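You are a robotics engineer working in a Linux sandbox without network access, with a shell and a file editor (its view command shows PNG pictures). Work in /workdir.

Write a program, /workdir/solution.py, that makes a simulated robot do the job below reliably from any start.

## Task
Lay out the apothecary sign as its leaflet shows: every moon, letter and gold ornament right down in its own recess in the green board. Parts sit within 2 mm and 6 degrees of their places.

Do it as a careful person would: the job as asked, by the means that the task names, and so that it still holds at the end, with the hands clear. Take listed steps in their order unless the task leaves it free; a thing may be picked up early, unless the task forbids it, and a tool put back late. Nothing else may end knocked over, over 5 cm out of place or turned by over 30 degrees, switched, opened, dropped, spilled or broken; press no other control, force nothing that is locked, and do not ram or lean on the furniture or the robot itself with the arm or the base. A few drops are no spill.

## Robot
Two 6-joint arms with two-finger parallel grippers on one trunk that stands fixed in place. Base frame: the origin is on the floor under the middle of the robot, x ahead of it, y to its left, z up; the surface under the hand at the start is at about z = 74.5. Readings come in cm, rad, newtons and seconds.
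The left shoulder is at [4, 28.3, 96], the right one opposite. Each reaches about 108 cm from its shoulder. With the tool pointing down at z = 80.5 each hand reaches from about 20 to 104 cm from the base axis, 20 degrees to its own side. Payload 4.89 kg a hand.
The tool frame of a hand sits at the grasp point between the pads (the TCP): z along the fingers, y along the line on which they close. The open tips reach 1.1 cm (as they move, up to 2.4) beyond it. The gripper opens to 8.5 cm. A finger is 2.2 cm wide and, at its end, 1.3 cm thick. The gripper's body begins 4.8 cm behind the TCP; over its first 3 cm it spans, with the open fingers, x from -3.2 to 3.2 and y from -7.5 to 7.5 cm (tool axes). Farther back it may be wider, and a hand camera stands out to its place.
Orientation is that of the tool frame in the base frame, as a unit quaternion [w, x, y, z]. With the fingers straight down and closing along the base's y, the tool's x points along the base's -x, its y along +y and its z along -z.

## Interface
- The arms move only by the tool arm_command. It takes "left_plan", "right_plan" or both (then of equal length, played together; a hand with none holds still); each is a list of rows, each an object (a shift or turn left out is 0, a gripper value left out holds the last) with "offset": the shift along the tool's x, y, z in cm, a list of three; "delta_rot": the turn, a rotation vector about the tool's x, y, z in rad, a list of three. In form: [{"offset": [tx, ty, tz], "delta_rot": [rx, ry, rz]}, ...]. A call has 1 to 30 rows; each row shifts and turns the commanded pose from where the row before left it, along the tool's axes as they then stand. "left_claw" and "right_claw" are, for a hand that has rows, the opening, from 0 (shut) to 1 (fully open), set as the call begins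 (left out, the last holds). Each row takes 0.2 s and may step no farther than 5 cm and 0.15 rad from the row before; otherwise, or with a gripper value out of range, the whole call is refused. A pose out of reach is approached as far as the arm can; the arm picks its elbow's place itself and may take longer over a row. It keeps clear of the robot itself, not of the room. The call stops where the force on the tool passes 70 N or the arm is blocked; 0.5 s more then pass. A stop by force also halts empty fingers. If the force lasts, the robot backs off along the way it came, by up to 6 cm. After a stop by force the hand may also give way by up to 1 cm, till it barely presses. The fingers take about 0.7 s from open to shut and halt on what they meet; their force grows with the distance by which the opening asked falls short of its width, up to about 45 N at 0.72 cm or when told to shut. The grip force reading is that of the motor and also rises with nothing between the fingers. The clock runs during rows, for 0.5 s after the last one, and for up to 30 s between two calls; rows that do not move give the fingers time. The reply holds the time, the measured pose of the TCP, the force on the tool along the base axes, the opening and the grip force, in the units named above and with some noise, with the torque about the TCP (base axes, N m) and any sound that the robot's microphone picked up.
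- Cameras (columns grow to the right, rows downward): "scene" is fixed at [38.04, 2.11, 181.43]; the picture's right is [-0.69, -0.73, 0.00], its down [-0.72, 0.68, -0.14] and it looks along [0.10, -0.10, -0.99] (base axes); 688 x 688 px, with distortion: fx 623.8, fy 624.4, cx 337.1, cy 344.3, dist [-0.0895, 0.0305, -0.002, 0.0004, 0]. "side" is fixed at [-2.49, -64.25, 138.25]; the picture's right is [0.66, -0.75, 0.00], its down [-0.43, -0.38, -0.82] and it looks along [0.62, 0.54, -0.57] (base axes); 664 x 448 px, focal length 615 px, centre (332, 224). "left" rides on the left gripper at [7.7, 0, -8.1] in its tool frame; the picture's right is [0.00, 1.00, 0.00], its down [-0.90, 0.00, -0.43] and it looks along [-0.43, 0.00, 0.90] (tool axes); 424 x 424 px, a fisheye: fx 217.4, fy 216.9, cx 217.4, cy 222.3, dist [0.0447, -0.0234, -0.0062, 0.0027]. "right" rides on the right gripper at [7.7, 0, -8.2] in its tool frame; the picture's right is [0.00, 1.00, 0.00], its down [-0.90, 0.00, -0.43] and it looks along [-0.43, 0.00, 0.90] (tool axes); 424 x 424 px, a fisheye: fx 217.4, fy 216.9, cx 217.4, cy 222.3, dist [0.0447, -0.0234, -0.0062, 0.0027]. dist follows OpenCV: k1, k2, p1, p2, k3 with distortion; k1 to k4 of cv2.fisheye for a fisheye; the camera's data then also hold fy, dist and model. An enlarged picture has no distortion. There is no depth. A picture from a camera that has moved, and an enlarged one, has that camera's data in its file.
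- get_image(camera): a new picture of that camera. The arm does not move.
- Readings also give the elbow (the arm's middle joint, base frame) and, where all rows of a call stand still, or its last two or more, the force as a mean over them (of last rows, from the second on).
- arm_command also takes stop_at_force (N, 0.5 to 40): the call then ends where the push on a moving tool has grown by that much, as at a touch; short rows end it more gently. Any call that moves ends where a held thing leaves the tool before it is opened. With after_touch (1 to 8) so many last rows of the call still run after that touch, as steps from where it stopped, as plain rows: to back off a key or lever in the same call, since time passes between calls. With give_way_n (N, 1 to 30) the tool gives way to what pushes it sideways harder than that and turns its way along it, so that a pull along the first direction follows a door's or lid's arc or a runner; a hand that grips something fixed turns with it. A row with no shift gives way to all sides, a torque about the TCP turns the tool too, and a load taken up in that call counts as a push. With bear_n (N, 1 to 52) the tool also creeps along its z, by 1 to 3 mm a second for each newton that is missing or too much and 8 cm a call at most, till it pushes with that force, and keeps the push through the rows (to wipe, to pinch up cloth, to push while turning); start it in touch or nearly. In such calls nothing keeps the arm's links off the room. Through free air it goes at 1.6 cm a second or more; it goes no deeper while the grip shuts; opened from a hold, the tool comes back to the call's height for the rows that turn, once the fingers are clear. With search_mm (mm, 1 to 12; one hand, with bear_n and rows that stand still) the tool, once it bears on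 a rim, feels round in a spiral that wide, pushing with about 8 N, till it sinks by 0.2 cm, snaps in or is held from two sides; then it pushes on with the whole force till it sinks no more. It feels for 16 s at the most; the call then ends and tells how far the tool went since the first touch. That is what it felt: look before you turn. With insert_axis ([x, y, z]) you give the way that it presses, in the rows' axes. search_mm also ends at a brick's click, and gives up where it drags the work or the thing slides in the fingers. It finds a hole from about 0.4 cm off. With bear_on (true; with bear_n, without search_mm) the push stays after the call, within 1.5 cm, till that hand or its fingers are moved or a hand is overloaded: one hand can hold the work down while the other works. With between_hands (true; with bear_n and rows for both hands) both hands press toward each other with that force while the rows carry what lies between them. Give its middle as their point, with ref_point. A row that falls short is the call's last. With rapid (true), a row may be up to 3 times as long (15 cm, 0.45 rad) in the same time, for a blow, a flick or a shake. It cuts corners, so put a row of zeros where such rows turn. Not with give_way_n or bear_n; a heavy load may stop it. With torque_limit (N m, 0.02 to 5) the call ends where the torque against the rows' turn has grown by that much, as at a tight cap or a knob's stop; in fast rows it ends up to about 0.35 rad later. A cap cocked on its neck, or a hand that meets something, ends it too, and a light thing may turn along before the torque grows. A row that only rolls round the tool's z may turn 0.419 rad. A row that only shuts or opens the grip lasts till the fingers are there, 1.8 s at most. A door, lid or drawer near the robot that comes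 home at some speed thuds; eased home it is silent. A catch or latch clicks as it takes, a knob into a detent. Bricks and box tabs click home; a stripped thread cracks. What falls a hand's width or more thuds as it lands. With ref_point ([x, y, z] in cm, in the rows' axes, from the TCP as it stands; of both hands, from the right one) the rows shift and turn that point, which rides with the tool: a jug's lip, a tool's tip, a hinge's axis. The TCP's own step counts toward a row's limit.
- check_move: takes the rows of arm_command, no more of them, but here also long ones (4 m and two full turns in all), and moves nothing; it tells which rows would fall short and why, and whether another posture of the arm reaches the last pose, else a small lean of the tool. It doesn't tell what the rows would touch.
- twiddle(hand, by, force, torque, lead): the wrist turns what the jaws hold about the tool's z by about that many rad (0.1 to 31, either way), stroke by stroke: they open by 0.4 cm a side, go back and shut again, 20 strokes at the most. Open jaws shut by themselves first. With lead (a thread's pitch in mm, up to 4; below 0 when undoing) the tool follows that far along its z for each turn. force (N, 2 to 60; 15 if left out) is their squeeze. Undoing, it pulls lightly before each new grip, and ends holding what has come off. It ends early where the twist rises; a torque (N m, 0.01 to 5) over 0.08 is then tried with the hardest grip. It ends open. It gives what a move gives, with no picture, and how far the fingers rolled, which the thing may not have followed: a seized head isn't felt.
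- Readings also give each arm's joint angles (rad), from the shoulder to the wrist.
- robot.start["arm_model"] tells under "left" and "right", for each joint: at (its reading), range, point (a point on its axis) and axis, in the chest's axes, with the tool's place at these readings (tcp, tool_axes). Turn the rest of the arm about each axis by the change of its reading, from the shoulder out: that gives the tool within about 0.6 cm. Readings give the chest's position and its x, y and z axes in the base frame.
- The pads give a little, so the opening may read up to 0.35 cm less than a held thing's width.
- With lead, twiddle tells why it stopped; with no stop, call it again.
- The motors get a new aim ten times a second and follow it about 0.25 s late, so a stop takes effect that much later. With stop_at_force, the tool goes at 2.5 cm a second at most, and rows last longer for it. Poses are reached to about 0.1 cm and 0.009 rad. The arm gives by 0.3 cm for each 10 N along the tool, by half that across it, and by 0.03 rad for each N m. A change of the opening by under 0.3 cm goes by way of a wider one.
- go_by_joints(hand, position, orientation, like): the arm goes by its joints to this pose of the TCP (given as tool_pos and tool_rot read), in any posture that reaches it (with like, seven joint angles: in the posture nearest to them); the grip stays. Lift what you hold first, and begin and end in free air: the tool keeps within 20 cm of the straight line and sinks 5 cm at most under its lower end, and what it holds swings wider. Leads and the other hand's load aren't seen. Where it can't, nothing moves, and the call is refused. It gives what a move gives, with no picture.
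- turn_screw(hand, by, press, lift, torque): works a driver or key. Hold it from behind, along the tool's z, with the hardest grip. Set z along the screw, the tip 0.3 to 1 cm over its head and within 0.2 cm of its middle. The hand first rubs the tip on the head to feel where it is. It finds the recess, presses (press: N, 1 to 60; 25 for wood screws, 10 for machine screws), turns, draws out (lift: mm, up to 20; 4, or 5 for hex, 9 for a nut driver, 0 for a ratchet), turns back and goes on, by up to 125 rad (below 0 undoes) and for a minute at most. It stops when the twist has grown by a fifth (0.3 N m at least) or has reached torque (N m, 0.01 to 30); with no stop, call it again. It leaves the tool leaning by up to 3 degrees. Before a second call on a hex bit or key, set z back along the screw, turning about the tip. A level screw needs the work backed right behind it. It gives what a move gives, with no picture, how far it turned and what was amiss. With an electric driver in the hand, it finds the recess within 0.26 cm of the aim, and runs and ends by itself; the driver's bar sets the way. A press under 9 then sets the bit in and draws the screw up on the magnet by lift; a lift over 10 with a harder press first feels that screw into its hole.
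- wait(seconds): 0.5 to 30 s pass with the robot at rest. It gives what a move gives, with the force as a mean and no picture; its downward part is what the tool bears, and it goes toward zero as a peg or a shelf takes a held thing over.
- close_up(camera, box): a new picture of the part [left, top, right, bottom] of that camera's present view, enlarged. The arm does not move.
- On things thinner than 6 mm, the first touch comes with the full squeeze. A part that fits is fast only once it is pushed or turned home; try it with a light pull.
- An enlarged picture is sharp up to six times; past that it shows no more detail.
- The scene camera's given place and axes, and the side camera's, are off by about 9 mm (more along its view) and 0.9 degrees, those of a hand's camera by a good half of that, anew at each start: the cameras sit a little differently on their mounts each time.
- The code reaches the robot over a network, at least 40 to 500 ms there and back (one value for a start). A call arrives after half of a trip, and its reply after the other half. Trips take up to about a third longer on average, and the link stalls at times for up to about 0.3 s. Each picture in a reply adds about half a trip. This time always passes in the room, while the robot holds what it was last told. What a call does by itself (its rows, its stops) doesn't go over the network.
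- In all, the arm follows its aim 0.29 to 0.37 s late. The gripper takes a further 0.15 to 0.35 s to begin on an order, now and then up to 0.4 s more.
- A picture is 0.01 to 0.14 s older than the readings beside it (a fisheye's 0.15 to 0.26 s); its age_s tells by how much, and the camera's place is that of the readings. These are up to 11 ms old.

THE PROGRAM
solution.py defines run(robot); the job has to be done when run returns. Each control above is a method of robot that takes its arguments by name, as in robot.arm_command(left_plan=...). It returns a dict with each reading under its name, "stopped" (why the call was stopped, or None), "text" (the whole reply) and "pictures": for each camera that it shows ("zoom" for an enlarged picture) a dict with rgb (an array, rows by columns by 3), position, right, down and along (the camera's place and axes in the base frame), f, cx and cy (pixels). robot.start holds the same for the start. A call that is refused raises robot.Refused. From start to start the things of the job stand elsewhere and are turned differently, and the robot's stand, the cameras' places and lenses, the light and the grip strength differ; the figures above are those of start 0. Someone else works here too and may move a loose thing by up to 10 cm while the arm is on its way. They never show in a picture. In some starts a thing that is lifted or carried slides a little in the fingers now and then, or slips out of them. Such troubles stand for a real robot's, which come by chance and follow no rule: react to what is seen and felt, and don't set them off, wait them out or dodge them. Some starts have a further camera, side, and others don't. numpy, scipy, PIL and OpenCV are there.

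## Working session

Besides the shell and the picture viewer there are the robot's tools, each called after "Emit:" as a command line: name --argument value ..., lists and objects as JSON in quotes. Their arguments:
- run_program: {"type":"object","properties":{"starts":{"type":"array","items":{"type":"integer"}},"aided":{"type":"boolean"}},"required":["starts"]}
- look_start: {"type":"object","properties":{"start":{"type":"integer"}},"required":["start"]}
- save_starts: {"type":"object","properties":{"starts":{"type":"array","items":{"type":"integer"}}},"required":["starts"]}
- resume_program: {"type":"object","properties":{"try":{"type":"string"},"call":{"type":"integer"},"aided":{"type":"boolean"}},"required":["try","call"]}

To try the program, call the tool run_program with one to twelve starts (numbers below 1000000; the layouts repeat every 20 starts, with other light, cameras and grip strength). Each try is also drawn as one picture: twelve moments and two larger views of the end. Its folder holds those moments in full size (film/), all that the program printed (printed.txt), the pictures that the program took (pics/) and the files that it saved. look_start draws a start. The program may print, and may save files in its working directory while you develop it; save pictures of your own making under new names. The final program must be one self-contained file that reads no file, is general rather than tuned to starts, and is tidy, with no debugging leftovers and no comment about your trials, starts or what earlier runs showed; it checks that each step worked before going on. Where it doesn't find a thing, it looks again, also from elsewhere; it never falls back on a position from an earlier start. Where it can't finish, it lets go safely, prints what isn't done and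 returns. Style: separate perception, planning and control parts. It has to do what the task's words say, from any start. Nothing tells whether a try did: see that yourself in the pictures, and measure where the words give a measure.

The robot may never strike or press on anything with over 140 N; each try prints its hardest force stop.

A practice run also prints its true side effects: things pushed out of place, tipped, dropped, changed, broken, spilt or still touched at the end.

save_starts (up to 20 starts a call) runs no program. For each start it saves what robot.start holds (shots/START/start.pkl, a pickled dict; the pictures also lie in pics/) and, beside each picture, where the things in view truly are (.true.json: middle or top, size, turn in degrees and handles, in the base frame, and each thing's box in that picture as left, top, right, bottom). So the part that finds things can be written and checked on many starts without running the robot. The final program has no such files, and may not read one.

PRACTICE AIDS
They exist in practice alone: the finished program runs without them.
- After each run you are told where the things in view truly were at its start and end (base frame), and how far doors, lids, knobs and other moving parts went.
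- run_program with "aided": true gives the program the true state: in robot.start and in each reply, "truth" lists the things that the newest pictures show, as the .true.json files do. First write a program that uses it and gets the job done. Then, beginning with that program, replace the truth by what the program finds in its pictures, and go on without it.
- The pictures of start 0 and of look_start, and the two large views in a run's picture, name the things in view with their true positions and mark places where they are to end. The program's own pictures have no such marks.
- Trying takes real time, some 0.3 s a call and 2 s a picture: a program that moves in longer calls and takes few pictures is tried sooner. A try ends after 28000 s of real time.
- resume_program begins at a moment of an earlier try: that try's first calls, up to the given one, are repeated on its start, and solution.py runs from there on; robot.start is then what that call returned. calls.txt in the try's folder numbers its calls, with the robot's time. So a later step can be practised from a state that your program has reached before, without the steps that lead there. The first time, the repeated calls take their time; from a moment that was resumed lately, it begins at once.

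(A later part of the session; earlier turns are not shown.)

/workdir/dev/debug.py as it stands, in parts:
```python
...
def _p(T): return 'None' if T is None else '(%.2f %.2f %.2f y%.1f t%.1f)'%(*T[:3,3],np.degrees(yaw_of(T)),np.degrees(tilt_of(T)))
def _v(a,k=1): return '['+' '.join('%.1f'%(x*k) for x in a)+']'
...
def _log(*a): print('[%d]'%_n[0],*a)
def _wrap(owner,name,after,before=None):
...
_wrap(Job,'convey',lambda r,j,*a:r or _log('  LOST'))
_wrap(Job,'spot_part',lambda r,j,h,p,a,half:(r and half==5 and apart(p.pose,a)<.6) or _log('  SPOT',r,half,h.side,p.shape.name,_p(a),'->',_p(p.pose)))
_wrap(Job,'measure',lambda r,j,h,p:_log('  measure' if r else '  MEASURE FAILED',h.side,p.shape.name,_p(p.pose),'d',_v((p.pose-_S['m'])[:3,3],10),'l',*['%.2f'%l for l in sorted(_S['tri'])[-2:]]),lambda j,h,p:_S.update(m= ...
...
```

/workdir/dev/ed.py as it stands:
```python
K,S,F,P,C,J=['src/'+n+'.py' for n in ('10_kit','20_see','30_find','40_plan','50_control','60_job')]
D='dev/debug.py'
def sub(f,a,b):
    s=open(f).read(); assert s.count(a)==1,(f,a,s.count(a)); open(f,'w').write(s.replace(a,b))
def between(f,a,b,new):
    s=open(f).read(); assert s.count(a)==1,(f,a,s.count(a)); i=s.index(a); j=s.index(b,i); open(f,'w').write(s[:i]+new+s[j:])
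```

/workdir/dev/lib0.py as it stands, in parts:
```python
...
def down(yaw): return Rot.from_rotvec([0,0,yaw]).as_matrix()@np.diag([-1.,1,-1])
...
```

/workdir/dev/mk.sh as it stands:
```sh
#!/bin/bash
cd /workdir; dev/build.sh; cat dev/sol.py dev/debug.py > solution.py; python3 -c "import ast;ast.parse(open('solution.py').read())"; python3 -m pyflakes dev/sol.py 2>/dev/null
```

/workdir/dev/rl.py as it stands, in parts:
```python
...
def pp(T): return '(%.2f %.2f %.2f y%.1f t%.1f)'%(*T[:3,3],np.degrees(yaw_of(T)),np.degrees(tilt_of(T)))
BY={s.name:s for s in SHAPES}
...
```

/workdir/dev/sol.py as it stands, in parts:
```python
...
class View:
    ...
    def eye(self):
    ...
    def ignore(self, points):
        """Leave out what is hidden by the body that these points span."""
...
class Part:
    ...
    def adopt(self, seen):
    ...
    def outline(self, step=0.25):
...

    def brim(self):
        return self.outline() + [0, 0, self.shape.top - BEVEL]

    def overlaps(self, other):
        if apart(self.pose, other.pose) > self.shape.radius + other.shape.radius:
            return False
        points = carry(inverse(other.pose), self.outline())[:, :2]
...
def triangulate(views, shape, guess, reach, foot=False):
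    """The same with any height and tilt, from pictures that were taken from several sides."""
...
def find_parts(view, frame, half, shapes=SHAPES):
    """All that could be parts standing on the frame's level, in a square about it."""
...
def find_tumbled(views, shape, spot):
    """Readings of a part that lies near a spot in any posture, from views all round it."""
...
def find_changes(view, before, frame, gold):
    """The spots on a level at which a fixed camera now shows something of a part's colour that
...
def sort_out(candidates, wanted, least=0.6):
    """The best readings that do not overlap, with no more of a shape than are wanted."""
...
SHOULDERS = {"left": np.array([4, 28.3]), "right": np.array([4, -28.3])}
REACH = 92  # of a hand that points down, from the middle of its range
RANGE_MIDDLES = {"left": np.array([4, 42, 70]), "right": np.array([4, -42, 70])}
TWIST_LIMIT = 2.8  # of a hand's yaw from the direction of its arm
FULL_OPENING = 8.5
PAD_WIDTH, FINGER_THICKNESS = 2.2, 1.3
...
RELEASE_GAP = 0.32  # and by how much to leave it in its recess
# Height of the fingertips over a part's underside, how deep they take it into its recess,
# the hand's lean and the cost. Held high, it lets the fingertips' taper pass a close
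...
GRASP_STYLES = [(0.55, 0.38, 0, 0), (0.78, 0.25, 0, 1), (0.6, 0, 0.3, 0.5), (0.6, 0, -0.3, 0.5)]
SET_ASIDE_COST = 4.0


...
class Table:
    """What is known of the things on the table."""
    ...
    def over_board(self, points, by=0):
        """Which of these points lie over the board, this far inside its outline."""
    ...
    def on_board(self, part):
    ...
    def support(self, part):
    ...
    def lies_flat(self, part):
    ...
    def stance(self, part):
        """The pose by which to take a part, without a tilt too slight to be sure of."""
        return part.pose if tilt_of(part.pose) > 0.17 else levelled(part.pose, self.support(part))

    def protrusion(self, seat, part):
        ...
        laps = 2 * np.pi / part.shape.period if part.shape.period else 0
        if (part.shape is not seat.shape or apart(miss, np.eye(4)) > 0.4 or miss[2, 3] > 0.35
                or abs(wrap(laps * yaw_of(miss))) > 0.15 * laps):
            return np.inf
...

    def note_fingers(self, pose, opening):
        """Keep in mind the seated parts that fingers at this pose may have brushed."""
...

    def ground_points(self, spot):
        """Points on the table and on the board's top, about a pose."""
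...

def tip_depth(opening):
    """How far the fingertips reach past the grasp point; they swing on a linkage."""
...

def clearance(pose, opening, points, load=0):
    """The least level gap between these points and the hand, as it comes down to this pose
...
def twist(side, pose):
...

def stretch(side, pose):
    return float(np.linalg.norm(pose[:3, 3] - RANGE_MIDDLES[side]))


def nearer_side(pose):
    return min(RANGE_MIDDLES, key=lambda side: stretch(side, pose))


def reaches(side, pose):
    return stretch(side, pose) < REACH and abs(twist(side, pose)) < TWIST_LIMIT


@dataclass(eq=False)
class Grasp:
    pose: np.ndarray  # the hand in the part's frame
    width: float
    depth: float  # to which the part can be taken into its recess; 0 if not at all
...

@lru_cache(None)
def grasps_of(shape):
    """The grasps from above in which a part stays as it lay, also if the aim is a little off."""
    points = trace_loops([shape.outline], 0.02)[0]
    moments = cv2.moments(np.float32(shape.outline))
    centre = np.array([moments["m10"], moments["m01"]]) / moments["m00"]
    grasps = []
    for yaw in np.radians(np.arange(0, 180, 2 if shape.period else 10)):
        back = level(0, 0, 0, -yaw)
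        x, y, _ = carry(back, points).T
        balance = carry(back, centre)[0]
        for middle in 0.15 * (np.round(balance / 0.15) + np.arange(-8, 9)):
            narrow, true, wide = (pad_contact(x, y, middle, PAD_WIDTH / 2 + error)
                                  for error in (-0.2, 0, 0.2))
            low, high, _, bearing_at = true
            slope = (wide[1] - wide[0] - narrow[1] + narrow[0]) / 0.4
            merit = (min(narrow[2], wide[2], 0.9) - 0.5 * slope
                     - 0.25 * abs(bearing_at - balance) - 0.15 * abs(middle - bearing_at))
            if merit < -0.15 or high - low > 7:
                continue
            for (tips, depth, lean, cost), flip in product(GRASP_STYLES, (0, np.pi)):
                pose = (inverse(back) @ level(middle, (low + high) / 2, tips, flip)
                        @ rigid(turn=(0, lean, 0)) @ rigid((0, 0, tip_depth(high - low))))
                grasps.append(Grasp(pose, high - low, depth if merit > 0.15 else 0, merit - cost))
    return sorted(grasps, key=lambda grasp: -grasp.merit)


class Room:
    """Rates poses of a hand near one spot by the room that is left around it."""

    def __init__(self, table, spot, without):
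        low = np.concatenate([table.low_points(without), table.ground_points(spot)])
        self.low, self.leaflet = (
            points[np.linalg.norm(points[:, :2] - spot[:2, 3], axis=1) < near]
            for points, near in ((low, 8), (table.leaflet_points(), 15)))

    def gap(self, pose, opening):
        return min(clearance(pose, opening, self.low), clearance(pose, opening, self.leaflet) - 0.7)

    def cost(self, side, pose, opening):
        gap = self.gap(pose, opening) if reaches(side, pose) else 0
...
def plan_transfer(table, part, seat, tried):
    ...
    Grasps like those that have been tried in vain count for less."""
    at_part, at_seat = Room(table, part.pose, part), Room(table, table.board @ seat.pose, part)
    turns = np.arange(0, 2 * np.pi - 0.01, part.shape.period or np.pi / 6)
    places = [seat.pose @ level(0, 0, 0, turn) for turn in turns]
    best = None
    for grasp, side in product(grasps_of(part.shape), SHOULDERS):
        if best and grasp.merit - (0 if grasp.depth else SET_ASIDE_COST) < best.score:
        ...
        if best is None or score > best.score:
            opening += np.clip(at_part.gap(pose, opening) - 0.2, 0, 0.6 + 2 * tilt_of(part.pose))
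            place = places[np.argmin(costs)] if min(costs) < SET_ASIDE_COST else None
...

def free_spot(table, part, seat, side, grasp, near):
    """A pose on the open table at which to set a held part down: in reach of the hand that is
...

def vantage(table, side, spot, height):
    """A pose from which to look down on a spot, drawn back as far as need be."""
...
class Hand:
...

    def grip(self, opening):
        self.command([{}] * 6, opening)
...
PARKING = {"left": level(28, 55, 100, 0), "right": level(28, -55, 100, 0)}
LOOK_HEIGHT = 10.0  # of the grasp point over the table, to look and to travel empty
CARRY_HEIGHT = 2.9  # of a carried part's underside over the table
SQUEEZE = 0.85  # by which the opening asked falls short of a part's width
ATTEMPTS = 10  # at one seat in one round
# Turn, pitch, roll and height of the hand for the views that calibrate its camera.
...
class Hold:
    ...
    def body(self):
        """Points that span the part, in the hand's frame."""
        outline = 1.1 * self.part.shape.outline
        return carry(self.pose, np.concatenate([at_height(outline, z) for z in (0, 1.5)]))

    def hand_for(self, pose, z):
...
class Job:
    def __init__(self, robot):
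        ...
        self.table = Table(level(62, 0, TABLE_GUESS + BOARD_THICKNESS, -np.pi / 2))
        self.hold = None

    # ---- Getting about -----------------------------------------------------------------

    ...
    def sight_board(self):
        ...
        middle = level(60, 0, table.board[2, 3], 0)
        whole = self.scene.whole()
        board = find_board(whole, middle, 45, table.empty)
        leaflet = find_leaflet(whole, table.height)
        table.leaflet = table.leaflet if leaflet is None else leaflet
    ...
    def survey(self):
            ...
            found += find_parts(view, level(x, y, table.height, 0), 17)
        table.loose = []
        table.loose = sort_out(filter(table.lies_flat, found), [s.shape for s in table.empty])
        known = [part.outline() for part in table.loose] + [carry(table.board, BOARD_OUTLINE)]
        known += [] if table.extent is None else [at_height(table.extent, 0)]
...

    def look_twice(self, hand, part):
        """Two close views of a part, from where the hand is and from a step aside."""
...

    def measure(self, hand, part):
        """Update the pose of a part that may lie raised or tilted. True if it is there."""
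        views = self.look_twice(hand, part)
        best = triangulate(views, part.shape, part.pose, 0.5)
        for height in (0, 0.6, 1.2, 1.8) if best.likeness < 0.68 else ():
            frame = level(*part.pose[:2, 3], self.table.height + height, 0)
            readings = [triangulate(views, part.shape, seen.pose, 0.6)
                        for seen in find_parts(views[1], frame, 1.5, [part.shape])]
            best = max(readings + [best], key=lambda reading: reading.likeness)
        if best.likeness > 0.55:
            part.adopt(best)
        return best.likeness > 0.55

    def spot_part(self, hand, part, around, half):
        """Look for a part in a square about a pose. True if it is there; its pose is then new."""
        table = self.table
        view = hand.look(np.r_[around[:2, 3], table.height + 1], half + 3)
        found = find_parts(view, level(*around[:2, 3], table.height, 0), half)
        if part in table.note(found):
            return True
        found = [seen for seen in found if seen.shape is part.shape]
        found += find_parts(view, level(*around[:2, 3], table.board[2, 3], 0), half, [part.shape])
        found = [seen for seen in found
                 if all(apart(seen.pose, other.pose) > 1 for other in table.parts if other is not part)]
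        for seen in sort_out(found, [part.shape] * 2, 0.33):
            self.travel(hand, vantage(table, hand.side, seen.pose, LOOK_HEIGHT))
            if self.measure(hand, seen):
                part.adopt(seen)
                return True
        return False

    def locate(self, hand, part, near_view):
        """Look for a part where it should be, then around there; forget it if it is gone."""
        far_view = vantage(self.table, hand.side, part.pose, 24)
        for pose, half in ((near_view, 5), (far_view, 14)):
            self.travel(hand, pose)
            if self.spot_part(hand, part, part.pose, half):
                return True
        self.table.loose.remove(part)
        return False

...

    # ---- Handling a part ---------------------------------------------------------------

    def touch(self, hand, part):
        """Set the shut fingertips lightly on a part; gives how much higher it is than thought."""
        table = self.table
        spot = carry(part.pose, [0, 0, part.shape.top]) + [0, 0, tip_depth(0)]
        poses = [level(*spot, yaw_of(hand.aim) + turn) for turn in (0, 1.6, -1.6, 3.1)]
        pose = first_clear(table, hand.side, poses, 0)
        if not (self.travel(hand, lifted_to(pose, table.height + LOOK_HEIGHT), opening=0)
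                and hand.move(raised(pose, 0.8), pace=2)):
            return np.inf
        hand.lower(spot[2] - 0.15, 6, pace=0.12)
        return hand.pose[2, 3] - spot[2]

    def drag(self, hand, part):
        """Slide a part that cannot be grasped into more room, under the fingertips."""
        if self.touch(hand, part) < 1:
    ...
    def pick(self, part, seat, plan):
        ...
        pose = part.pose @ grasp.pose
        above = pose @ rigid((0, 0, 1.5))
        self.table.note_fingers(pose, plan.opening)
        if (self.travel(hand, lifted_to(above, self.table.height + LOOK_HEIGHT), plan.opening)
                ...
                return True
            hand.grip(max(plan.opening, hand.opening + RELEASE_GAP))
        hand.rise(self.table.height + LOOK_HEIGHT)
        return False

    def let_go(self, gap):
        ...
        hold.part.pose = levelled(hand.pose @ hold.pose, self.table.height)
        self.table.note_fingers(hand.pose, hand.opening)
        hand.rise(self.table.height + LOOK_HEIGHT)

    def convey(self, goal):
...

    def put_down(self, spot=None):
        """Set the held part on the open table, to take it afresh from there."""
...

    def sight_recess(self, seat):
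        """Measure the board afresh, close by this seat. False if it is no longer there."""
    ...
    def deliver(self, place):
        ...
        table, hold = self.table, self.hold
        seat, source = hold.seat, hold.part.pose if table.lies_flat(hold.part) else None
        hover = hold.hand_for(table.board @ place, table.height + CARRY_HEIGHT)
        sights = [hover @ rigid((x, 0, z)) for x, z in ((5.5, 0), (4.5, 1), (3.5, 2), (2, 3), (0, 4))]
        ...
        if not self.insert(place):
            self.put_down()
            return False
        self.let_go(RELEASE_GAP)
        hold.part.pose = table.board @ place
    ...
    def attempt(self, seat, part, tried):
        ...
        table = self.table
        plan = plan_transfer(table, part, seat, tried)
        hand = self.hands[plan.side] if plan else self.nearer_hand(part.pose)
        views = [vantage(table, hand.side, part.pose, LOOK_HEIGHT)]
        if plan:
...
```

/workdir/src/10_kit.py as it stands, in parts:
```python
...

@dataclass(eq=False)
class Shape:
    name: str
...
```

View /workdir/runs/016_start5/film.png

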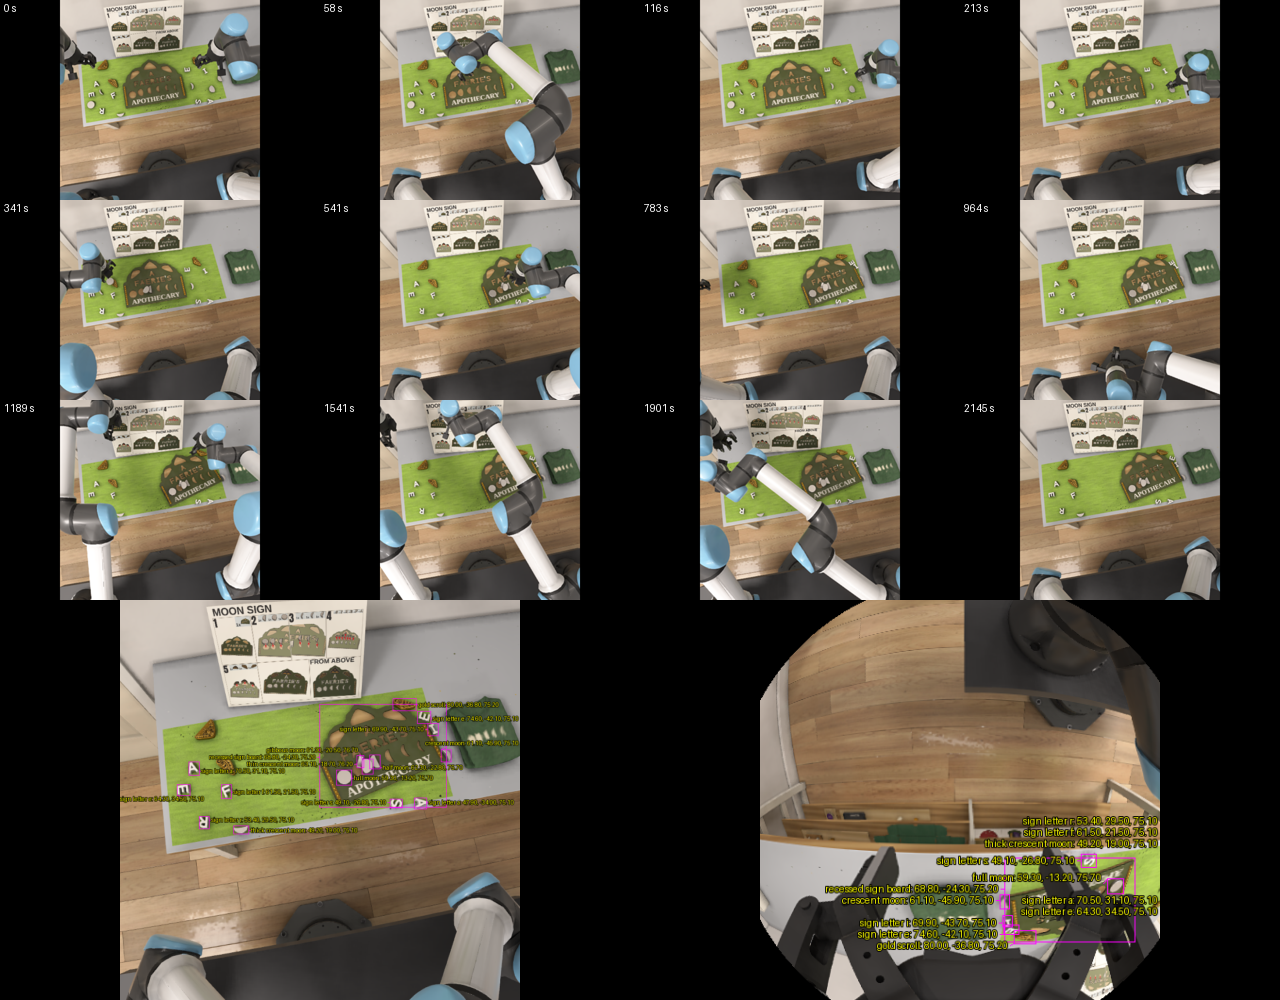

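```bash
cd /workdir; ls runs/016_start5 runs/016_start5/pics | head -30; head -5 runs/016_start5/calls.txt; wc -l runs/016_start5/calls.txt; python3 - <<'E'
a=[l.split() for l in open('runs/015_start5/calls.txt')]; b=[l.split() for l in open('runs/016_start5/calls.txt')]
last=0
for x,y in zip(a,b):
    d=float(y[1])-float(x[1])
    if abs(d-last)>0.25 and int(x[0])<420: print(x,y,round(d,1))
    last=d
E
```

```text
runs/016_start5:
calls.txt
film
film.png
pics
printed.txt
solution.py

runs/016_start5/pics:
1004_zoom.json
1004_zoom.png
1006_scene.json
1006_scene.png
1007_left.json
1007_left.png
1008_right.json
1008_right.png
1012_zoom.json
1012_zoom.png
1014_zoom.json
1014_zoom.png
1016_zoom.json
1016_zoom.png
1018_zoom.json
1018_zoom.png
1020_zoom.json
1020_zoom.png
1022_zoom.json
1022_zoom.png
1025_zoom.json
1 3.6 s arm_command
2 6.9 s arm_command
3 6.9 s get_image
4 15.6 s arm_command
5 15.6 s close_up
982 runs/016_start5/calls.txt
['46', '120.0', 's', 'arm_command'] ['46', '119.6', 's', 'arm_command'] -0.4
['84', '200.7', 's', 'arm_command'] ['84', '200.5', 's', 'arm_command'] -0.2
['91', '212.9', 's', 'arm_command'] ['91', '213.4', 's', 'arm_command'] 0.5
['108', '257.3', 's', 'arm_command'] ['108', '256.9', 's', 'arm_command'] -0.4
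['112', '270.6', 's', 'arm_command'] ['112', '270.8', 's', 'arm_command'] 0.2
['116', '279.2', 's', 'arm_command'] ['116', '278.8', 's', 'arm_command'] -0.4
['176', '430.5', 's', 'arm_command'] ['176', '430.4', 's', 'arm_command'] -0.1
['189', '458.5', 's', 'arm_command'] ['189', '459.1', 's', 'arm_command'] 0.6
['196', '477.7', 's', 'arm_command'] ['196', '476.6', 's', 'arm_command'] -1.1
['206', '503.2', 's', 'arm_command'] ['206', '500.9', 's', 'arm_command'] -2.3
['373', '861.5', 's', 'arm_command'] ['373', '858.0', 's', 'arm_command'] -3.5
['392', '908.8', 's', 'arm_command'] ['392', '908.6', 's', 'arm_command'] -0.2
['405', '936.0', 's', 'arm_command'] ['405', '935.0', 's', 'arm_command'] -1.0
['419', '981.0', 's', 'arm_command'] ['419', '979.4', 's', 'arm_command'] -1.6
```

```bash
cd /workdir && python3 - <<'E'
import sys
sys.path.insert(0,'dev')
from ed import *
# ---------------- Part
sub(F,'''    def brim(self):
        return self.outline() + [0, 0, self.shape.top - BEVEL]
''','''    def brim(self):
        return self.outline() + [0, 0, self.shape.top - BEVEL]

    def body(self):
        return carry(self.pose, self.shape.body)
''')
# ---------------- plan
between(P,'REACH = 92','FULL_OPENING','''REACH = 92  # of a wrist, from the middle of its range
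RANGE_MIDDLES = {"left": np.array([4, 42, 94]), "right": np.array([4, -42, 94])}
WRIST = np.array([0, 0, 24])
TWIST_LIMIT = 2.8  # of a hand's yaw from the direction of its arm
''')
between(P,'# Height of the fingertips','@dataclass\nclass Table','''SET_DOWN_GAP = 0.8  # or on the table
SET_ASIDE_COST = 4.0
SLIGHT_TILT = 0.17  # up to which a part is handled as a level one
# Height of the fingertips over a part's underside, how deep they take it into its recess,
# the hand's lean and the cost. Held high, it lets the fingertips' taper pass a close
# neighbour; a leaning hand gets it away from the leaflet, but only to set it aside.
LEVEL_STYLES = ((0.55, 0.38, 0, 0), (0.78, 0.25, 0, 1), (0.6, 0, 0.3, 0.5), (0.6, 0, -0.3, 0.5))
RIGHTING_STYLES = tuple((0.5 + 0.6 * abs(lean), 0, lean, 0)
                        for lean in (0, 0.3, -0.3, 0.6, -0.6, 0.95, -0.95))


''')
sub(P,'''        return part.pose if tilt_of(part.pose) > 0.17 else levelled(part.pose, self.support(part))
''','''        if tilt_of(part.pose) > SLIGHT_TILT:
            return part.pose
        return levelled(part.pose, self.support(part))
''')
sub(P,'''        if (part.shape is not seat.shape or apart(miss, np.eye(4)) > 0.4 or miss[2, 3] > 0.35
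                or abs(wrap(laps * yaw_of(miss))) > 0.15 * laps):''','''        if (part.shape is not seat.shape or apart(miss, np.eye(4)) > 0.4 or miss[2, 3] > 0.35
                or abs(wrap(laps * yaw_of(miss))) > 0.15 * laps or tilt_of(miss) > 0.4):''')
between(P,'    def ground_points(','def tip_depth','''    def ground_points(self, spot, half):
        """Points on the table and on the board's top, in a square about a pose."""
        marks = np.arange(-half, half, 0.5)
        grid = np.stack(np.meshgrid(marks, marks), -1).reshape(-1, 2) + spot[:2, 3]
        return np.c_[grid, self.height + BOARD_THICKNESS * self.over_board(grid)]


''')
sub(P,'''def clearance(''','''def hand_corners(opening):
    return np.array([(x, side * y, z) for x0, x1, _, y, z in hand_blocks(opening, 0)
                     for x in (x0, x1) for side in (1, -1)])


def clearance(''')
between(P,'def stretch(','@dataclass(eq=False)\nclass Grasp','''def stretch(side, pose):
    return float(np.linalg.norm(carry(pose, WRIST) - RANGE_MIDDLES[side]))


def nearer_side(pose):
    return "left" if pose[1, 3] > 0 else "right"


def reaches(side, pose):
    """Whether a hand can take this pose. Only sideways may it lean far."""
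    along_arm = (level(0, 0, 0, -bearing(side, pose)) @ pose)[0, 2]
    return (stretch(side, pose) < REACH and abs(twist(side, pose)) < TWIST_LIMIT
            and abs(along_arm) < 0.6)


''')
between(P,'@lru_cache(None)\ndef grasps_of','class Room','''@lru_cache(None)
def grasps_of(shape, styles=LEVEL_STYLES):
    """The grasps by a part's edges in which it stays as it lay, also if the aim is a little off."""
    points = trace_loops([shape.outline], 0.02)[0]
    grasps = []
    for yaw in np.radians(np.arange(0, 180, 2 if shape.period else 10)):
        back = level(0, 0, 0, -yaw)
        x, y, _ = carry(back, points).T
        balance = carry(back, shape.centre)[0]
        for middle in 0.15 * (np.round(balance / 0.15) + np.arange(-8, 9)):
            narrow, true, wide = (pad_contact(x, y, middle, PAD_WIDTH / 2 + error)
                                  for error in (-0.2, 0, 0.2))
            low, high, _, bearing_at = true
            slope = (wide[1] - wide[0] - narrow[1] + narrow[0]) / 0.4
            merit = (min(narrow[2], wide[2], 0.9) - 0.5 * slope
                     - 0.25 * abs(bearing_at - balance) - 0.15 * abs(middle - bearing_at))
            if merit < -0.15 or high - low > 7:
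                continue
            for (tips, depth, lean, cost), flip in product(styles, (0, np.pi)):
                pose = (inverse(back) @ level(middle, (low + high) / 2, tips, flip)
                        @ rigid((-0.7 * lean * abs(lean), 0, 0), (0, lean, 0))
                        @ rigid((0, 0, tip_depth(high - low))))
                grasps.append(Grasp(pose, high - low, depth if merit > 0.15 else 0, merit - cost))
    return sorted(grasps, key=lambda grasp: -grasp.merit)


def pinches_of(part):
    """The grasps from above across the two faces of a part that stands about on its side."""
    shape, up = part.shape, part.pose[2, :3]
    width = (shape.height + shape.top) / 2
    for yaw, aside, bite in product((0, np.pi), (0, 0.8, -0.8), (0.8, 1.3)):
        frame = (rigid(shape.centre, (0, 0, np.arctan2(up[1], up[0])))
                 @ rigid(turn=(0, np.pi / 2, 0)) @ level(0, 0, 0, yaw + np.pi / 2))
        x, _, z = carry(inverse(frame), trace_loops([shape.outline], 0.1)[0]).T
        top = z[abs(x - aside) < PAD_WIDTH / 3].max(initial=-np.inf)
        if top > -np.inf:
            yield Grasp(frame @ rigid((aside, 0, top - bite + tip_depth(width))), width, 0,
                        0.4 * bite - 0.3 * abs(aside))


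def laying(shape, held, opening):
    """The pose in which to set a held part on the plane z = 0: as nearly face up as the hand
    can lean without touching first, and a little deeper than it can go."""
    axis = np.cross(held[:3, 2], (0, 0, 1))
    axis /= np.linalg.norm(axis) + 1e-9
    corners, body = hand_corners(opening + SET_DOWN_GAP), carry(held, shape.body)
    for lean in np.linspace(min(tilt_of(held), 1.1), 0, 23):
        up = rigid(turn=lean * axis)[2, :3]
        part_low, hand_low = (body @ up).min(), (corners @ up).min() - 0.12
        if hand_low > part_low - 0.1:
            break
    pose = rigid(turn=lean * axis) @ held
    pose[:3, 3] = 0, 0, pose[2, 3] - min(part_low + 0.3, hand_low)
    return level(0, 0, 0, -yaw_of(pose)) @ pose


def overbalance(shape, pose):
    """The angle by which a part, let go in this pose, is past the point of falling face up."""
    foot = carry(pose, shape.outline)
    lever = carry(pose, shape.centre) - foot[foot[:, 2].argmin()]
    facing = pose[:2, 2]
    return np.arctan2(-lever[:2] @ facing, lever[2] * np.linalg.norm(facing)) if tilt_of(pose) > 0.1 else 1


def righting_grasps(part):
    """The grasps of a part that lies aslant, on its side or face down, rated also by how far
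    toward face up they let it be set down. From face down that takes two goes."""
    shape, grasps = part.shape, []
    by_edges = grasps_of(shape, RIGHTING_STYLES)
    from_below = [replace(grasp, pose=shape.mirror @ grasp.pose @ np.diag([1, -1, 1, 1]))
                  for grasp in by_edges]
    for grasp in [*by_edges, *from_below, *pinches_of(part)]:
        lean = tilt_of(part.pose @ grasp.pose)
        if lean < 0.75:
            margin = overbalance(shape, laying(shape, inverse(grasp.pose), grasp.width))
            if margin > -0.75:
                grasps.append(replace(grasp, merit=grasp.merit - lean ** 2 + 3 * min(margin - 0.3, 0)))
    return sorted(grasps, key=lambda grasp: -grasp.merit)


''')
between(P,'class Room','    def gap(','''class Room:
    """Rates poses of a hand near one spot by the room that is left around it. A leaning hand
    sweeps wider than an upright one; what is not over the floor is left out."""

    def __init__(self, table, spot, without, leaning=False, floor=0):
        reach = 14 if leaning else 8
        low = np.concatenate([table.low_points(without), table.ground_points(spot, reach - 2)])
        self.low, self.leaflet = (
            points[np.linalg.norm(points[:, :2] - spot[:2, 3], axis=1) < near]
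            for points, near in ((low[low[:, 2] > floor], reach), (table.leaflet_points(), 2 * reach)))

''')
sub(P,'''    at_part, at_seat = Room(table, part.pose, part), Room(table, table.board @ seat.pose, part)
''','''    tumbled = tilt_of(part.pose) > SLIGHT_TILT
    grasps = righting_grasps(part) if tumbled else grasps_of(part.shape)
    at_part = Room(table, part.pose, part, leaning=tumbled)
    at_seat = Room(table, table.board @ seat.pose, part)
''')
sub(P,'product(grasps_of(part.shape), SHOULDERS)','product(grasps, SHOULDERS)')
sub(P,'0, 0.6 + 2 * tilt_of(part.pose))','0, 1.2 if tumbled else 0.6)')
between(P,'def free_spot(','def between(','''def free_spot(table, part, seat, side, held, opening):
    """A hand's pose in which to set a held part on the open table: in reach of the hand that is
    nearer to its seat, and turned as far toward that as this hand allows."""
    taken = np.concatenate([table.low_points(part), table.leaflet_points() - [7, 0, 0]])
    (x0, y0), (x1, y1) = table.extent.min(0), table.extent.max(0)
    spots = np.stack(np.meshgrid(np.arange(x0, x1), np.arange(y0, y1)), -1).reshape(-1, 2)
    spots = spots[~table.over_board(spots)]
    laid = laying(part.shape, held, opening)
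    hand = laid @ inverse(held)
    room = np.minimum(cKDTree(taken[:, :2]).query(spots)[0] - part.shape.radius,
                      -distance_to(table.extent, spots) - 1).clip(max=2.5 + 3 * tilt_of(laid))
    middle = RANGE_MIDDLES[nearer_side(table.board @ seat.pose)]
    beyond = np.linalg.norm(spots - middle[:2], axis=1) > REACH - 4
    order = np.argsort(0.04 * np.linalg.norm(spots - part.pose[:2, 3], axis=1) - room + 5 * beyond)
    turns = np.arange(-6, 6) * np.pi / 6
    for spot in spots[order[room[order] > 0.3]]:
        there = Room(table, level(*spot, 0, 0), part, leaning=True, floor=table.height)
        poses = [level(*spot, table.height, yaw_of(table.board) + turn) @ hand for turn in turns]
        costs = np.array([there.cost(side, pose, opening + SET_DOWN_GAP) for pose in poses])
        if costs.min() < 1.2:
            return poses[np.argmin(costs + 0.2 * abs(turns) * (tilt_of(laid) < 0.1))]
    return None


def plan_drag(table, part):
    """A short level shift that takes a part away from what hems it in."""
    body = part.body()
    footprint = hull_of(body[:, :2])
    points = np.concatenate([table.low_points(part), table.leaflet_points() - [3, 0, 0]])
    points = points[(points[:, 2] > body[:, 2].min() + 0.3)
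                    & (np.linalg.norm(points - part.pose[:3, 3], axis=1) < 12), :2]

    def room(shift):
        beyond = max(distance_to(table.extent, part.pose[:2, 3] + shift), 0)
        return distance_to(footprint + shift, points).min(initial=2.5) - beyond

    shift = max(circle(2.5), key=lambda shift: sum(room(shift * step / 4) for step in range(1, 5)))
    return at_height(shift, 0)


''')
sub(P,'''def vantage(''','''def ring_about(table, side, spot):
    """The poses that are free from which to see a spot from above and from several sides."""
    points = table.leaflet_points()
    poses = [level(*spot[:2, 3], table.height + LOOK_HEIGHT, bearing(side, spot) + turn)
             @ rigid((ahead, 0, 0))
             for turn, ahead in ((-1.6, -9), (-0.8, -9), (0, -9), (0, 5), (0.8, -9), (1.6, -9))]
    return [pose for pose in poses
            if reaches(side, pose) and clearance(pose, FULL_OPENING, points) > 2]


def vantage(''')
sub(P,'''SET_ASIDE_COST = 4.0
''','''LOOK_HEIGHT = 10.0  # of the grasp point over the table, to look and to travel empty
CARRY_HEIGHT = 2.9  # of a carried part's underside over the table
SET_ASIDE_COST = 4.0
''')
sub(J,'''LOOK_HEIGHT = 10.0  # of the grasp point over the table, to look and to travel empty
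CARRY_HEIGHT = 2.9  # of a carried part's underside over the table
''','')
# ---------------- control
sub(C,'''    def grip(self''','''    def retreat(self, z):
        """Draw the fingers back along their length, then go up to this height."""
        back = self.aim @ rigid((0, 0, 2.5))
        self.move(back, lifted_to(back, max(z, back[2, 3])), pace=1.5)

    def grip(self''')
# ---------------- job
sub(J,'''        self.hold = None

    # ---- Getting''','''        self.first_view = None  # of the scene, before anything was touched
        self.hold = None

    # ---- Getting''')
sub(J,'''        whole = self.scene.whole()
''','''        whole = self.scene.whole()
        self.first_view = self.first_view or whole
''')
sub(J,'''        table.loose = []
        table.loose = sort_out(filter(table.lies_flat, found), [s.shape for s in table.empty])
''','''        table.loose = [part for part in table.loose if not table.lies_flat(part)]
        table.loose = sort_out([*table.loose, *filter(table.lies_flat, found)],
                               [seat.shape for seat in table.empty])
''')
between(J,'    def look_twice(','    # ---- Handling a part','''    def measure(self, hand, part):
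        """Update the height and tilt of a part that is about where it is thought to be, by close
        views from where the hand is and from a step aside. True if it is there."""
        spot, radius = part.pose[:3, 3] + [0, 0, 1], part.shape.radius + 2
        first = hand.look(spot, radius)
        steps = [hand.aim @ rigid((x, y, 0)) for x, y in ((8, 0), (3, 8), (3, -8), (-3, 8), (-7, 0))]
        self.travel(hand, first_clear(self.table, hand.side, steps, FULL_OPENING))
        seen = triangulate([first, hand.look(spot, radius)], part.shape, part.pose, 0.5)
        if seen.likeness > 0.62:
            part.adopt(seen)
        return seen.likeness > 0.62

    def examine(self, part, spot):
        """Look from all round for a part in any posture at a spot. True if it is there."""
        table, views = self.table, []
        spot = level(*spot[:2], table.height + 1.3 + table.over_board(spot[None])[0], 0)
        hand = self.nearer_hand(spot)
        for pose in ring_about(table, hand.side, spot):
            self.travel(hand, pose)
            views.append(hand.look(spot[:3, 3], part.shape.radius + 4))
        readings = find_tumbled(views, part.shape, spot[:3, 3]) if len(views) > 1 else []
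        seen = sort_out(table.unexplained(readings, part), [part.shape], 0.55)
        if seen:
            part.adopt(seen[0])
        return bool(seen)

    def search(self, part):
        """Look for a part that has come to lie on other things or has tumbled over, at the
        spots that the scene camera suggests. True if it is found; its pose is then new."""
        table = self.table
        self.park()
        around = level(*part.pose[:2, 3], table.board[2, 3] + 0.3, 0)
        found = find_parts(self.scene.close_up(around[:3, 3], 22), around, 14, [part.shape])
        spots = [seen.pose[:3, 3] for seen in sort_out(table.unexplained(found, part), [part.shape])]
        whole = self.scene.whole()
        for other in table.parts:
            if other is not part:
                whole.ignore(carry(other.pose, other.shape.body * [1.1, 1.1, 1]))
        changes = find_changes(whole, self.first_view, around, part.shape.gold)
        changes = [spot for spot in changes if distance_to(table.extent, spot[:2]) < 15]
        spots += sorted(changes, key=lambda spot: np.linalg.norm(spot - around[:3, 3]))[:4]
        return any(self.examine(part, spot) for spot in spots)

    def scan(self, hand, pose, around, half):
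        """Look from a pose at a square of the table; gives the parts that lie flat there."""
        table = self.table
        self.travel(hand, pose)
        view = hand.look(np.r_[around[:2, 3], table.height + 1], half + 3)
        return table.note(find_parts(view, level(*around[:2, 3], table.height, 0), half))

    def locate(self, hand, part, near_view):
        """Look for a part where it should be, then ever more widely; forget it if it is gone."""
        table = self.table
        if table.lies_flat(part):
            found = part in self.scan(hand, near_view, part.pose, 5)
        else:
            self.travel(hand, near_view)
            found = self.measure(hand, part) or self.examine(part, part.pose[:3, 3])
        found = (found or part in self.scan(hand, vantage(table, hand.side, part.pose, 24), part.pose, 14)
                 or self.search(part))
        if not found:
            table.loose.remove(part)
        return found

    def sweep_table(self, shape):
        """Search the whole table with the hand cameras till a part of this shape is known."""
        table = self.table
        for y, x in product((0, 24, 48, -24, -48), (52, 74)):
            around = level(x, y, table.height, 0)
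            hand = self.nearer_hand(around)
            seen = self.scan(hand, vantage(table, hand.side, around, 24), around, 14)
            if any(part.shape is shape for part in seen):
                return
        if self.search(part := Part(shape, table.board)):
            table.loose.append(part)

    def part_for(self, seat):
        """A loose part for this seat: one that lies on the board, else the nearest."""
        table = self.table
        for search in (lambda: None, self.survey, lambda: self.sweep_table(seat.shape)):
            search()
            parts = [part for part in table.loose if part.shape is seat.shape]
            if parts:
                return min(parts, key=lambda part: (not table.on_board(part),
                                                    apart(part.pose, table.board @ seat.pose)))
        return None

''')
sub(P,'''    def note_fingers(''','''    def unexplained(self, readings, part):
        """Those readings of a part that cannot be of another known one, nor in the table."""
        others = [carry(other.pose, other.shape.centre) for other in self.parts if other is not part]
        return [seen for seen in readings if seen.body()[:, 2].min() > self.height - 0.5
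                and not any(other.holds(carry(seen.pose, seen.shape.centre))
                            for other in self.parts if other is not part)]

    def note_fingers(''')
sub(P,'''        others = [carry(other.pose, other.shape.centre) for other in self.parts if other is not part]
''','')
sub(F,'''    def overlaps(self''','''    def holds(self, point):
        """Whether a point lies within the space that the part takes."""
        point = carry(inverse(self.pose), point)
        return (abs(point[2] - self.shape.height / 2) < 0.8
                and distance_to(hull_of(self.shape.outline), point[:2]) < -0.1)

    def overlaps(self''')
between(J,'    def touch(','    def drag(','''    def touch(self, hand, part):
        """Set the shut fingertips lightly on a part; gives how much higher it is than thought."""
        table = self.table
        top = part.body()[:, 2].max() + tip_depth(0)
        middle = carry(part.pose, [0, 0, part.shape.height / 2])
        poses = [level(*middle[:2], top, yaw_of(hand.aim) + turn) for turn in (0, 1.6, -1.6, 3.1)]
        pose = first_clear(table, hand.side, poses, 0)
        if not (self.travel(hand, lifted_to(pose, max(table.height + LOOK_HEIGHT, top + 3)), 0)
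                and hand.move(raised(pose, 0.8), pace=2)):
            return np.inf
        hand.lower(top - 0.15 - 0.7 * part.shape.radius * np.sin(tilt_of(part.pose)), 6, pace=0.12)
        return hand.pose[2, 3] - top

''')
sub(J,'''        above = pose @ rigid((0, 0, 1.5))
''','''        above = pose @ rigid((0, 0, 1.5 + 2 * tilt_of(pose)))
''')
sub(J,'''            hand.grip(max(plan.opening, hand.opening + RELEASE_GAP))
        hand.rise(self.table.height + LOOK_HEIGHT)
''','''            hand.grip(max(plan.opening, hand.opening + RELEASE_GAP))
        hand.retreat(self.table.height + LOOK_HEIGHT)
''')
sub(J,'''        self.table.note_fingers(hand.pose, hand.opening)
        hand.rise(self.table.height + LOOK_HEIGHT)
''','''        self.table.note_fingers(hand.pose, hand.opening)
        hand.retreat(self.table.height + LOOK_HEIGHT)
''')
between(J,'    def put_down(','    def sight_recess(','''    def put_down(self, goal=None):
        """Set the held part on the open table, by this pose of the hand or where there is room."""
        table, hold = self.table, self.hold
        hand = hold.hand
        if goal is None:
            goal = free_spot(table, hold.part, hold.seat, hand.side, hold.pose, hold.grasp.width)
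        if goal is None:
            goal = raised(hold.part.pose @ inverse(hold.pose), -0.3)
        hanging = hand.pose[2, 3] - carry(hand.pose, hold.body())[:, 2].min()
        z = max(goal[2, 3], table.height + hanging) + CARRY_HEIGHT + 1.5 * tilt_of(goal)
        if self.convey(lifted_to(goal, z)):
            hand.lower(goal[2, 3], 3, pace=0.2)
            self.let_go(SET_DOWN_GAP)

''')
sub(J,'''        outline = 1.1 * self.part.shape.outline
        return carry(self.pose, np.concatenate([at_height(outline, z) for z in (0, 1.5)]))
''','''        return carry(self.pose, 1.1 * self.part.shape.body)
''')
sub(J,'''        seat, source = hold.seat, hold.part.pose if table.lies_flat(hold.part) else None
''','''        seat, source = hold.seat, raised(hold.hand.pose, -0.3) if table.lies_flat(hold.part) else None
''')
between(J,'''        plan = plan_transfer(table, part, seat, tried)
        hand = self.hands[plan.side] if plan''','''        views = [vantage''','''        plan = plan_transfer(table, part, seat, tried) if table.lies_flat(part) else None
        hand = self.hands[plan.side] if plan else self.nearer_hand(part.pose)
''')
sub(J,'''            self.put_down()
        elif not (self.deliver''','''            self.put_down()
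            tried += [plan.grasp] * (not lies_level)
        elif not (self.deliver''')
# ---------------- debug
s=open(D).read()
i=s.index("_wrap(Job,'spot_part'"); j=s.index('\n',i)
s=s[:i]+'''_wrap(Job,'locate',lambda r,j,h,p,v:(r and apart(p.pose,_S['lp'])<.6) or _log('  LOCATE',r,h.side,p.shape.name,_p(_S['lp']),'->',_p(p.pose)),lambda j,h,p,v:_S.update(lp=p.pose))
_wrap(_G,'find_tumbled',lambda r,v,s,spot:_log('  tumbled',s.name,len(v),spot,*['%s %.2f'%(_p(x.pose),x.likeness) for x in sorted(r,key=lambda x:-x.likeness)[:3]]))
_wrap(Job,'examine',lambda r,j,p,s:_log('  EXAMINE',r,j.nearer_hand(rigid(s)).side,p.shape.name,s,_p(p.pose)),lambda *a:_S.update(tri=[]))
_wrap(_G,'find_changes',lambda r,*a:_log('  changes',*[_v(x[:2]) for x in r]))'''+s[j:]
open(D,'w').write(s)
E
dev/mk.sh; cat dev/t7.py
```

```text
from rl import *
T={}
for s in (5,7,14,16):
    tr=truth(s); tb=[t for t in tr if 'board' in t['name']][0]
    B=level(tb['centre'][0],tb['centre'][1],75.6,np.radians(tb['yaw']))
    sc=View(pickle.load(open(f'shots/{s}/start.pkl','rb'))['pictures']['scene']); L=find_leaflet(sc,74.5)
    t=Table(B,L); t.loose=[Part(NAMES[x['name']],level(*x['centre'][:2],74.5,np.radians(x['yaw']))) for x in tr if x['name'] in NAMES]
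    t.loose+= [Part(CREST,level(50,60,74.5,0)),Part(RIGHT_SCROLL,level(50,-60,74.5,0))]
    out=[];t0=time.time()
    for seat in SEATS:
        ps=[p for p in t.loose if p.shape is seat.shape]
        if ps:
            p=min(ps,key=lambda p:apart(p.pose,B@seat.pose)); pl=plan_transfer(t,p,seat,[]); t.loose.remove(p)
            if pl is None or pl.place is None or pl.score<-2: out.append((seat.shape.name[-7:],pl and (round(float(pl.score),1),pl.grasp.depth,'ASIDE'*(pl.place is None))))
        t.filled.append(seat)
    print(s,round(time.time()-t0),B[:2,3],(inverse(B)@L)[:2,3].round(1),out)
```

```bash
cd /workdir && python3 - <<'E'
import sys
sys.path.insert(0,'dev')
from ed import *
sub(J,'''        spots = [seen.pose[:3, 3] for seen in sort_out(table.unexplained(found, part), [part.shape])]
''','''        twins = [other for other in table.parts if other.shape is part.shape and other is not part]
        found = [seen for seen in found if all(apart(seen.pose, twin.pose) > 1 for twin in twins)]
        spots = [seen.pose[:3, 3] for seen in sort_out(found, [part.shape])]
''')
E
dev/mk.sh; cat > dev/t25.py <<'E'
from rl import *
s=5
tr=truth(s); tb=[t for t in tr if 'board' in t['name']][0]
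B=level(tb['centre'][0],tb['centre'][1],75.6,np.radians(tb['yaw']))
t=Table(B,level(85.3,-3.7,74.5,np.radians(-93.6)))
t.extent=hull_of(np.array([[48,35],[81,25],[74,-32],[60,-43],[48,-34]]))
def rest(T,shape): return raised(T,74.5-carry(T,shape.body)[:,2].min())
for name,spin,tilt in [('thin crescent',90,90),('thin crescent',-90,90),('thick crescent',90,90),('half moon',-90,90),('half moon',90,90),('full moon',0,90),('letter E',90,90),('letter A',0,90),('letter I',90,90),('letter S',0,180),('letter R',0,180),('letter F',0,180),('gold crest',0,180),('left gold scroll',0,180),('gold crest',0,90),('letter S',0,30),('letter R',40,50)]:
    sh=BY[name]; seat=[x for x in SEATS if x.shape is sh][0]
    p=Part(sh,rest(level(62,27,0,0.4)@rigid(turn=(np.radians(tilt),0,0))@level(0,0,0,np.radians(spin)),sh)); t.loose=[p]
    t0=time.time(); pl=plan_transfer(t,p,seat,[]); t1=time.time()
    if pl is None: print(name,spin,tilt,None); continue
    held=inverse(pl.grasp.pose); laid=laying(sh,held,pl.grasp.width); g=free_spot(t,p,seat,pl.side,held,pl.grasp.width)
    print('%-17s%4d%4d %.1fs %.1fs'%(name,spin,tilt,t1-t0,time.time()-t1),pl.side,'w%.2f m%.2f s%.2f'%(pl.grasp.width,pl.grasp.merit,pl.score),'pick',pp(p.pose@pl.grasp.pose),'put',g is not None and pp(g),'rest %.0f over %.0f'%(np.degrees(tilt_of(laid)),np.degrees(overbalance(sh,laid))),'low %.2f'%carry(laid,sh.body)[:,2].min())
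E
timeout 500 python3 dev/t25.py; timeout 300 python3 dev/t7.py
```

```text
thin crescent      90  90 0.8s 0.0s left w3.62 m-0.45 s-5.24 pick (62.94 24.79 77.54 y-67.1 t35.6) put (59.39 25.93 77.20 y-30.0 t42.1) rest 12 over 29 low -0.30
thin crescent     -90  90 0.5s 0.1s left w1.30 m-2.24 s-6.85 pick (62.25 26.40 77.35 y22.9 t0.0) put (58.04 23.94 77.49 y30.0 t14.3) rest 76 over -32 low 0.07
thick crescent     90  90 0.7s 0.0s left w4.28 m-0.40 s-5.15 pick (62.92 24.83 77.67 y-67.1 t35.6) put (59.57 25.83 77.20 y-30.0 t42.1) rest 12 over 45 low -0.28
half moon         -90  90 1.0s 0.0s left w1.30 m-0.30 s-4.91 pick (62.25 26.40 78.34 y22.9 t0.0) put (60.90 24.63 77.85 y60.0 t40.1) rest 50 over 5 low -0.00
half moon          90  90 0.3s 0.0s left w1.30 m0.25 s-4.37 pick (62.25 26.40 78.34 y22.9 t0.0) put (59.30 26.21 77.85 y30.0 t43.0) rest 47 over 16 low 0.10
full moon           0  90 1.7s 0.0s left w1.30 m0.52 s-4.10 pick (62.25 26.40 80.04 y22.9 t0.0) put (60.89 26.92 78.21 y30.0 t51.6) rest 38 over 35 low -0.24
letter E           90  90 0.9s 0.1s left w3.30 m0.37 s-4.44 pick (62.94 24.77 77.46 y-67.1 t35.6) put (60.00 25.58 77.20 y-30.0 t42.1) rest 12 over 46 low -0.30
letter A            0  90 0.8s 0.0s left w1.30 m0.52 s-4.09 pick (62.25 26.40 78.94 y22.9 t0.0) put (60.22 26.34 77.85 y30.0 t45.8) rest 44 over 22 low -0.21
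letter I           90  90 1.2s 0.0s left w3.30 m0.30 s-4.51 pick (62.94 24.77 77.51 y-67.1 t35.6) put (59.62 25.80 77.21 y-30.0 t42.1) rest 12 over 40 low -0.30
letter S            0 180 7.3s 0.0s left w3.25 m0.75 s-3.87 pick (62.02 26.99 77.33 y46.9 t0.0) put (57.00 23.98 77.03 y-6.0 t0.0) rest 180 over 180 low -0.30
letter R            0 180 3.0s 0.0s left w2.40 m0.78 s-3.85 pick (62.14 26.41 77.40 y-67.1 t0.0) put (58.60 23.90 77.10 y0.0 t0.0) rest 180 over 180 low -0.30
letter F            0 180 2.2s 0.1s left w1.98 m0.68 s-3.94 pick (62.95 26.68 77.42 y22.9 t0.0) put (58.75 23.34 77.12 y0.0 t0.0) rest 180 over 180 low -0.30
gold crest          0 180 0.8s 0.0s left w4.80 m0.85 s-3.75 pick (62.04 26.91 77.35 y26.9 t0.0) put (55.01 25.90 77.05 y4.0 t0.0) rest 180 over 180 low -0.30
left gold scroll    0 180 1.2s 0.0s left w3.43 m0.78 s-3.83 pick (62.19 26.39 77.54 y-11.1 t0.0) put (57.26 24.42 77.24 y-4.0 t0.0) rest 180 over 180 low -0.30
gold crest          0  90 0.1s 0.0s left w1.31 m0.52 s-4.10 pick (62.25 26.45 80.63 y22.9 t0.0) put (59.71 27.27 78.39 y30.0 t54.4) rest 36 over 38 low -0.16
letter S            0  30 11.7s 0.0s left w2.40 m0.00 s-4.58 pick (61.62 27.33 78.87 y-55.5 t8.6) put (60.77 27.16 77.17 y-76.0 t34.4) rest 0 over 57 low -0.17
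letter R           40  50 1.1s 0.1s left w2.40 m0.48 s-4.05 pick (61.18 25.58 78.77 y-44.7 t31.7) put (59.78 25.59 77.37 y-30.0 t42.1) rest 12 over 58 low -0.30
5 15 [66.6 -2.5] [ 0.5 21.1] [('d crest', (-2.7, 0.25, ''))]
7 11 [ 57.1 -11.8] [20.   2.8] [('d crest', (-2.5, 0.25, ''))]
14 8 [68.3  6.2] [-3.2 17.8] [('rescent', (-3.9, 0.38, 'ASIDE')), ('d crest', (-2.7, 0.25, ''))]
16 8 [58.4  7.8] [ 7.7 17.6] [('etter I', (-4.5, 0, 'ASIDE')), ('d crest', (-2.6, 0.25, ''))]
```

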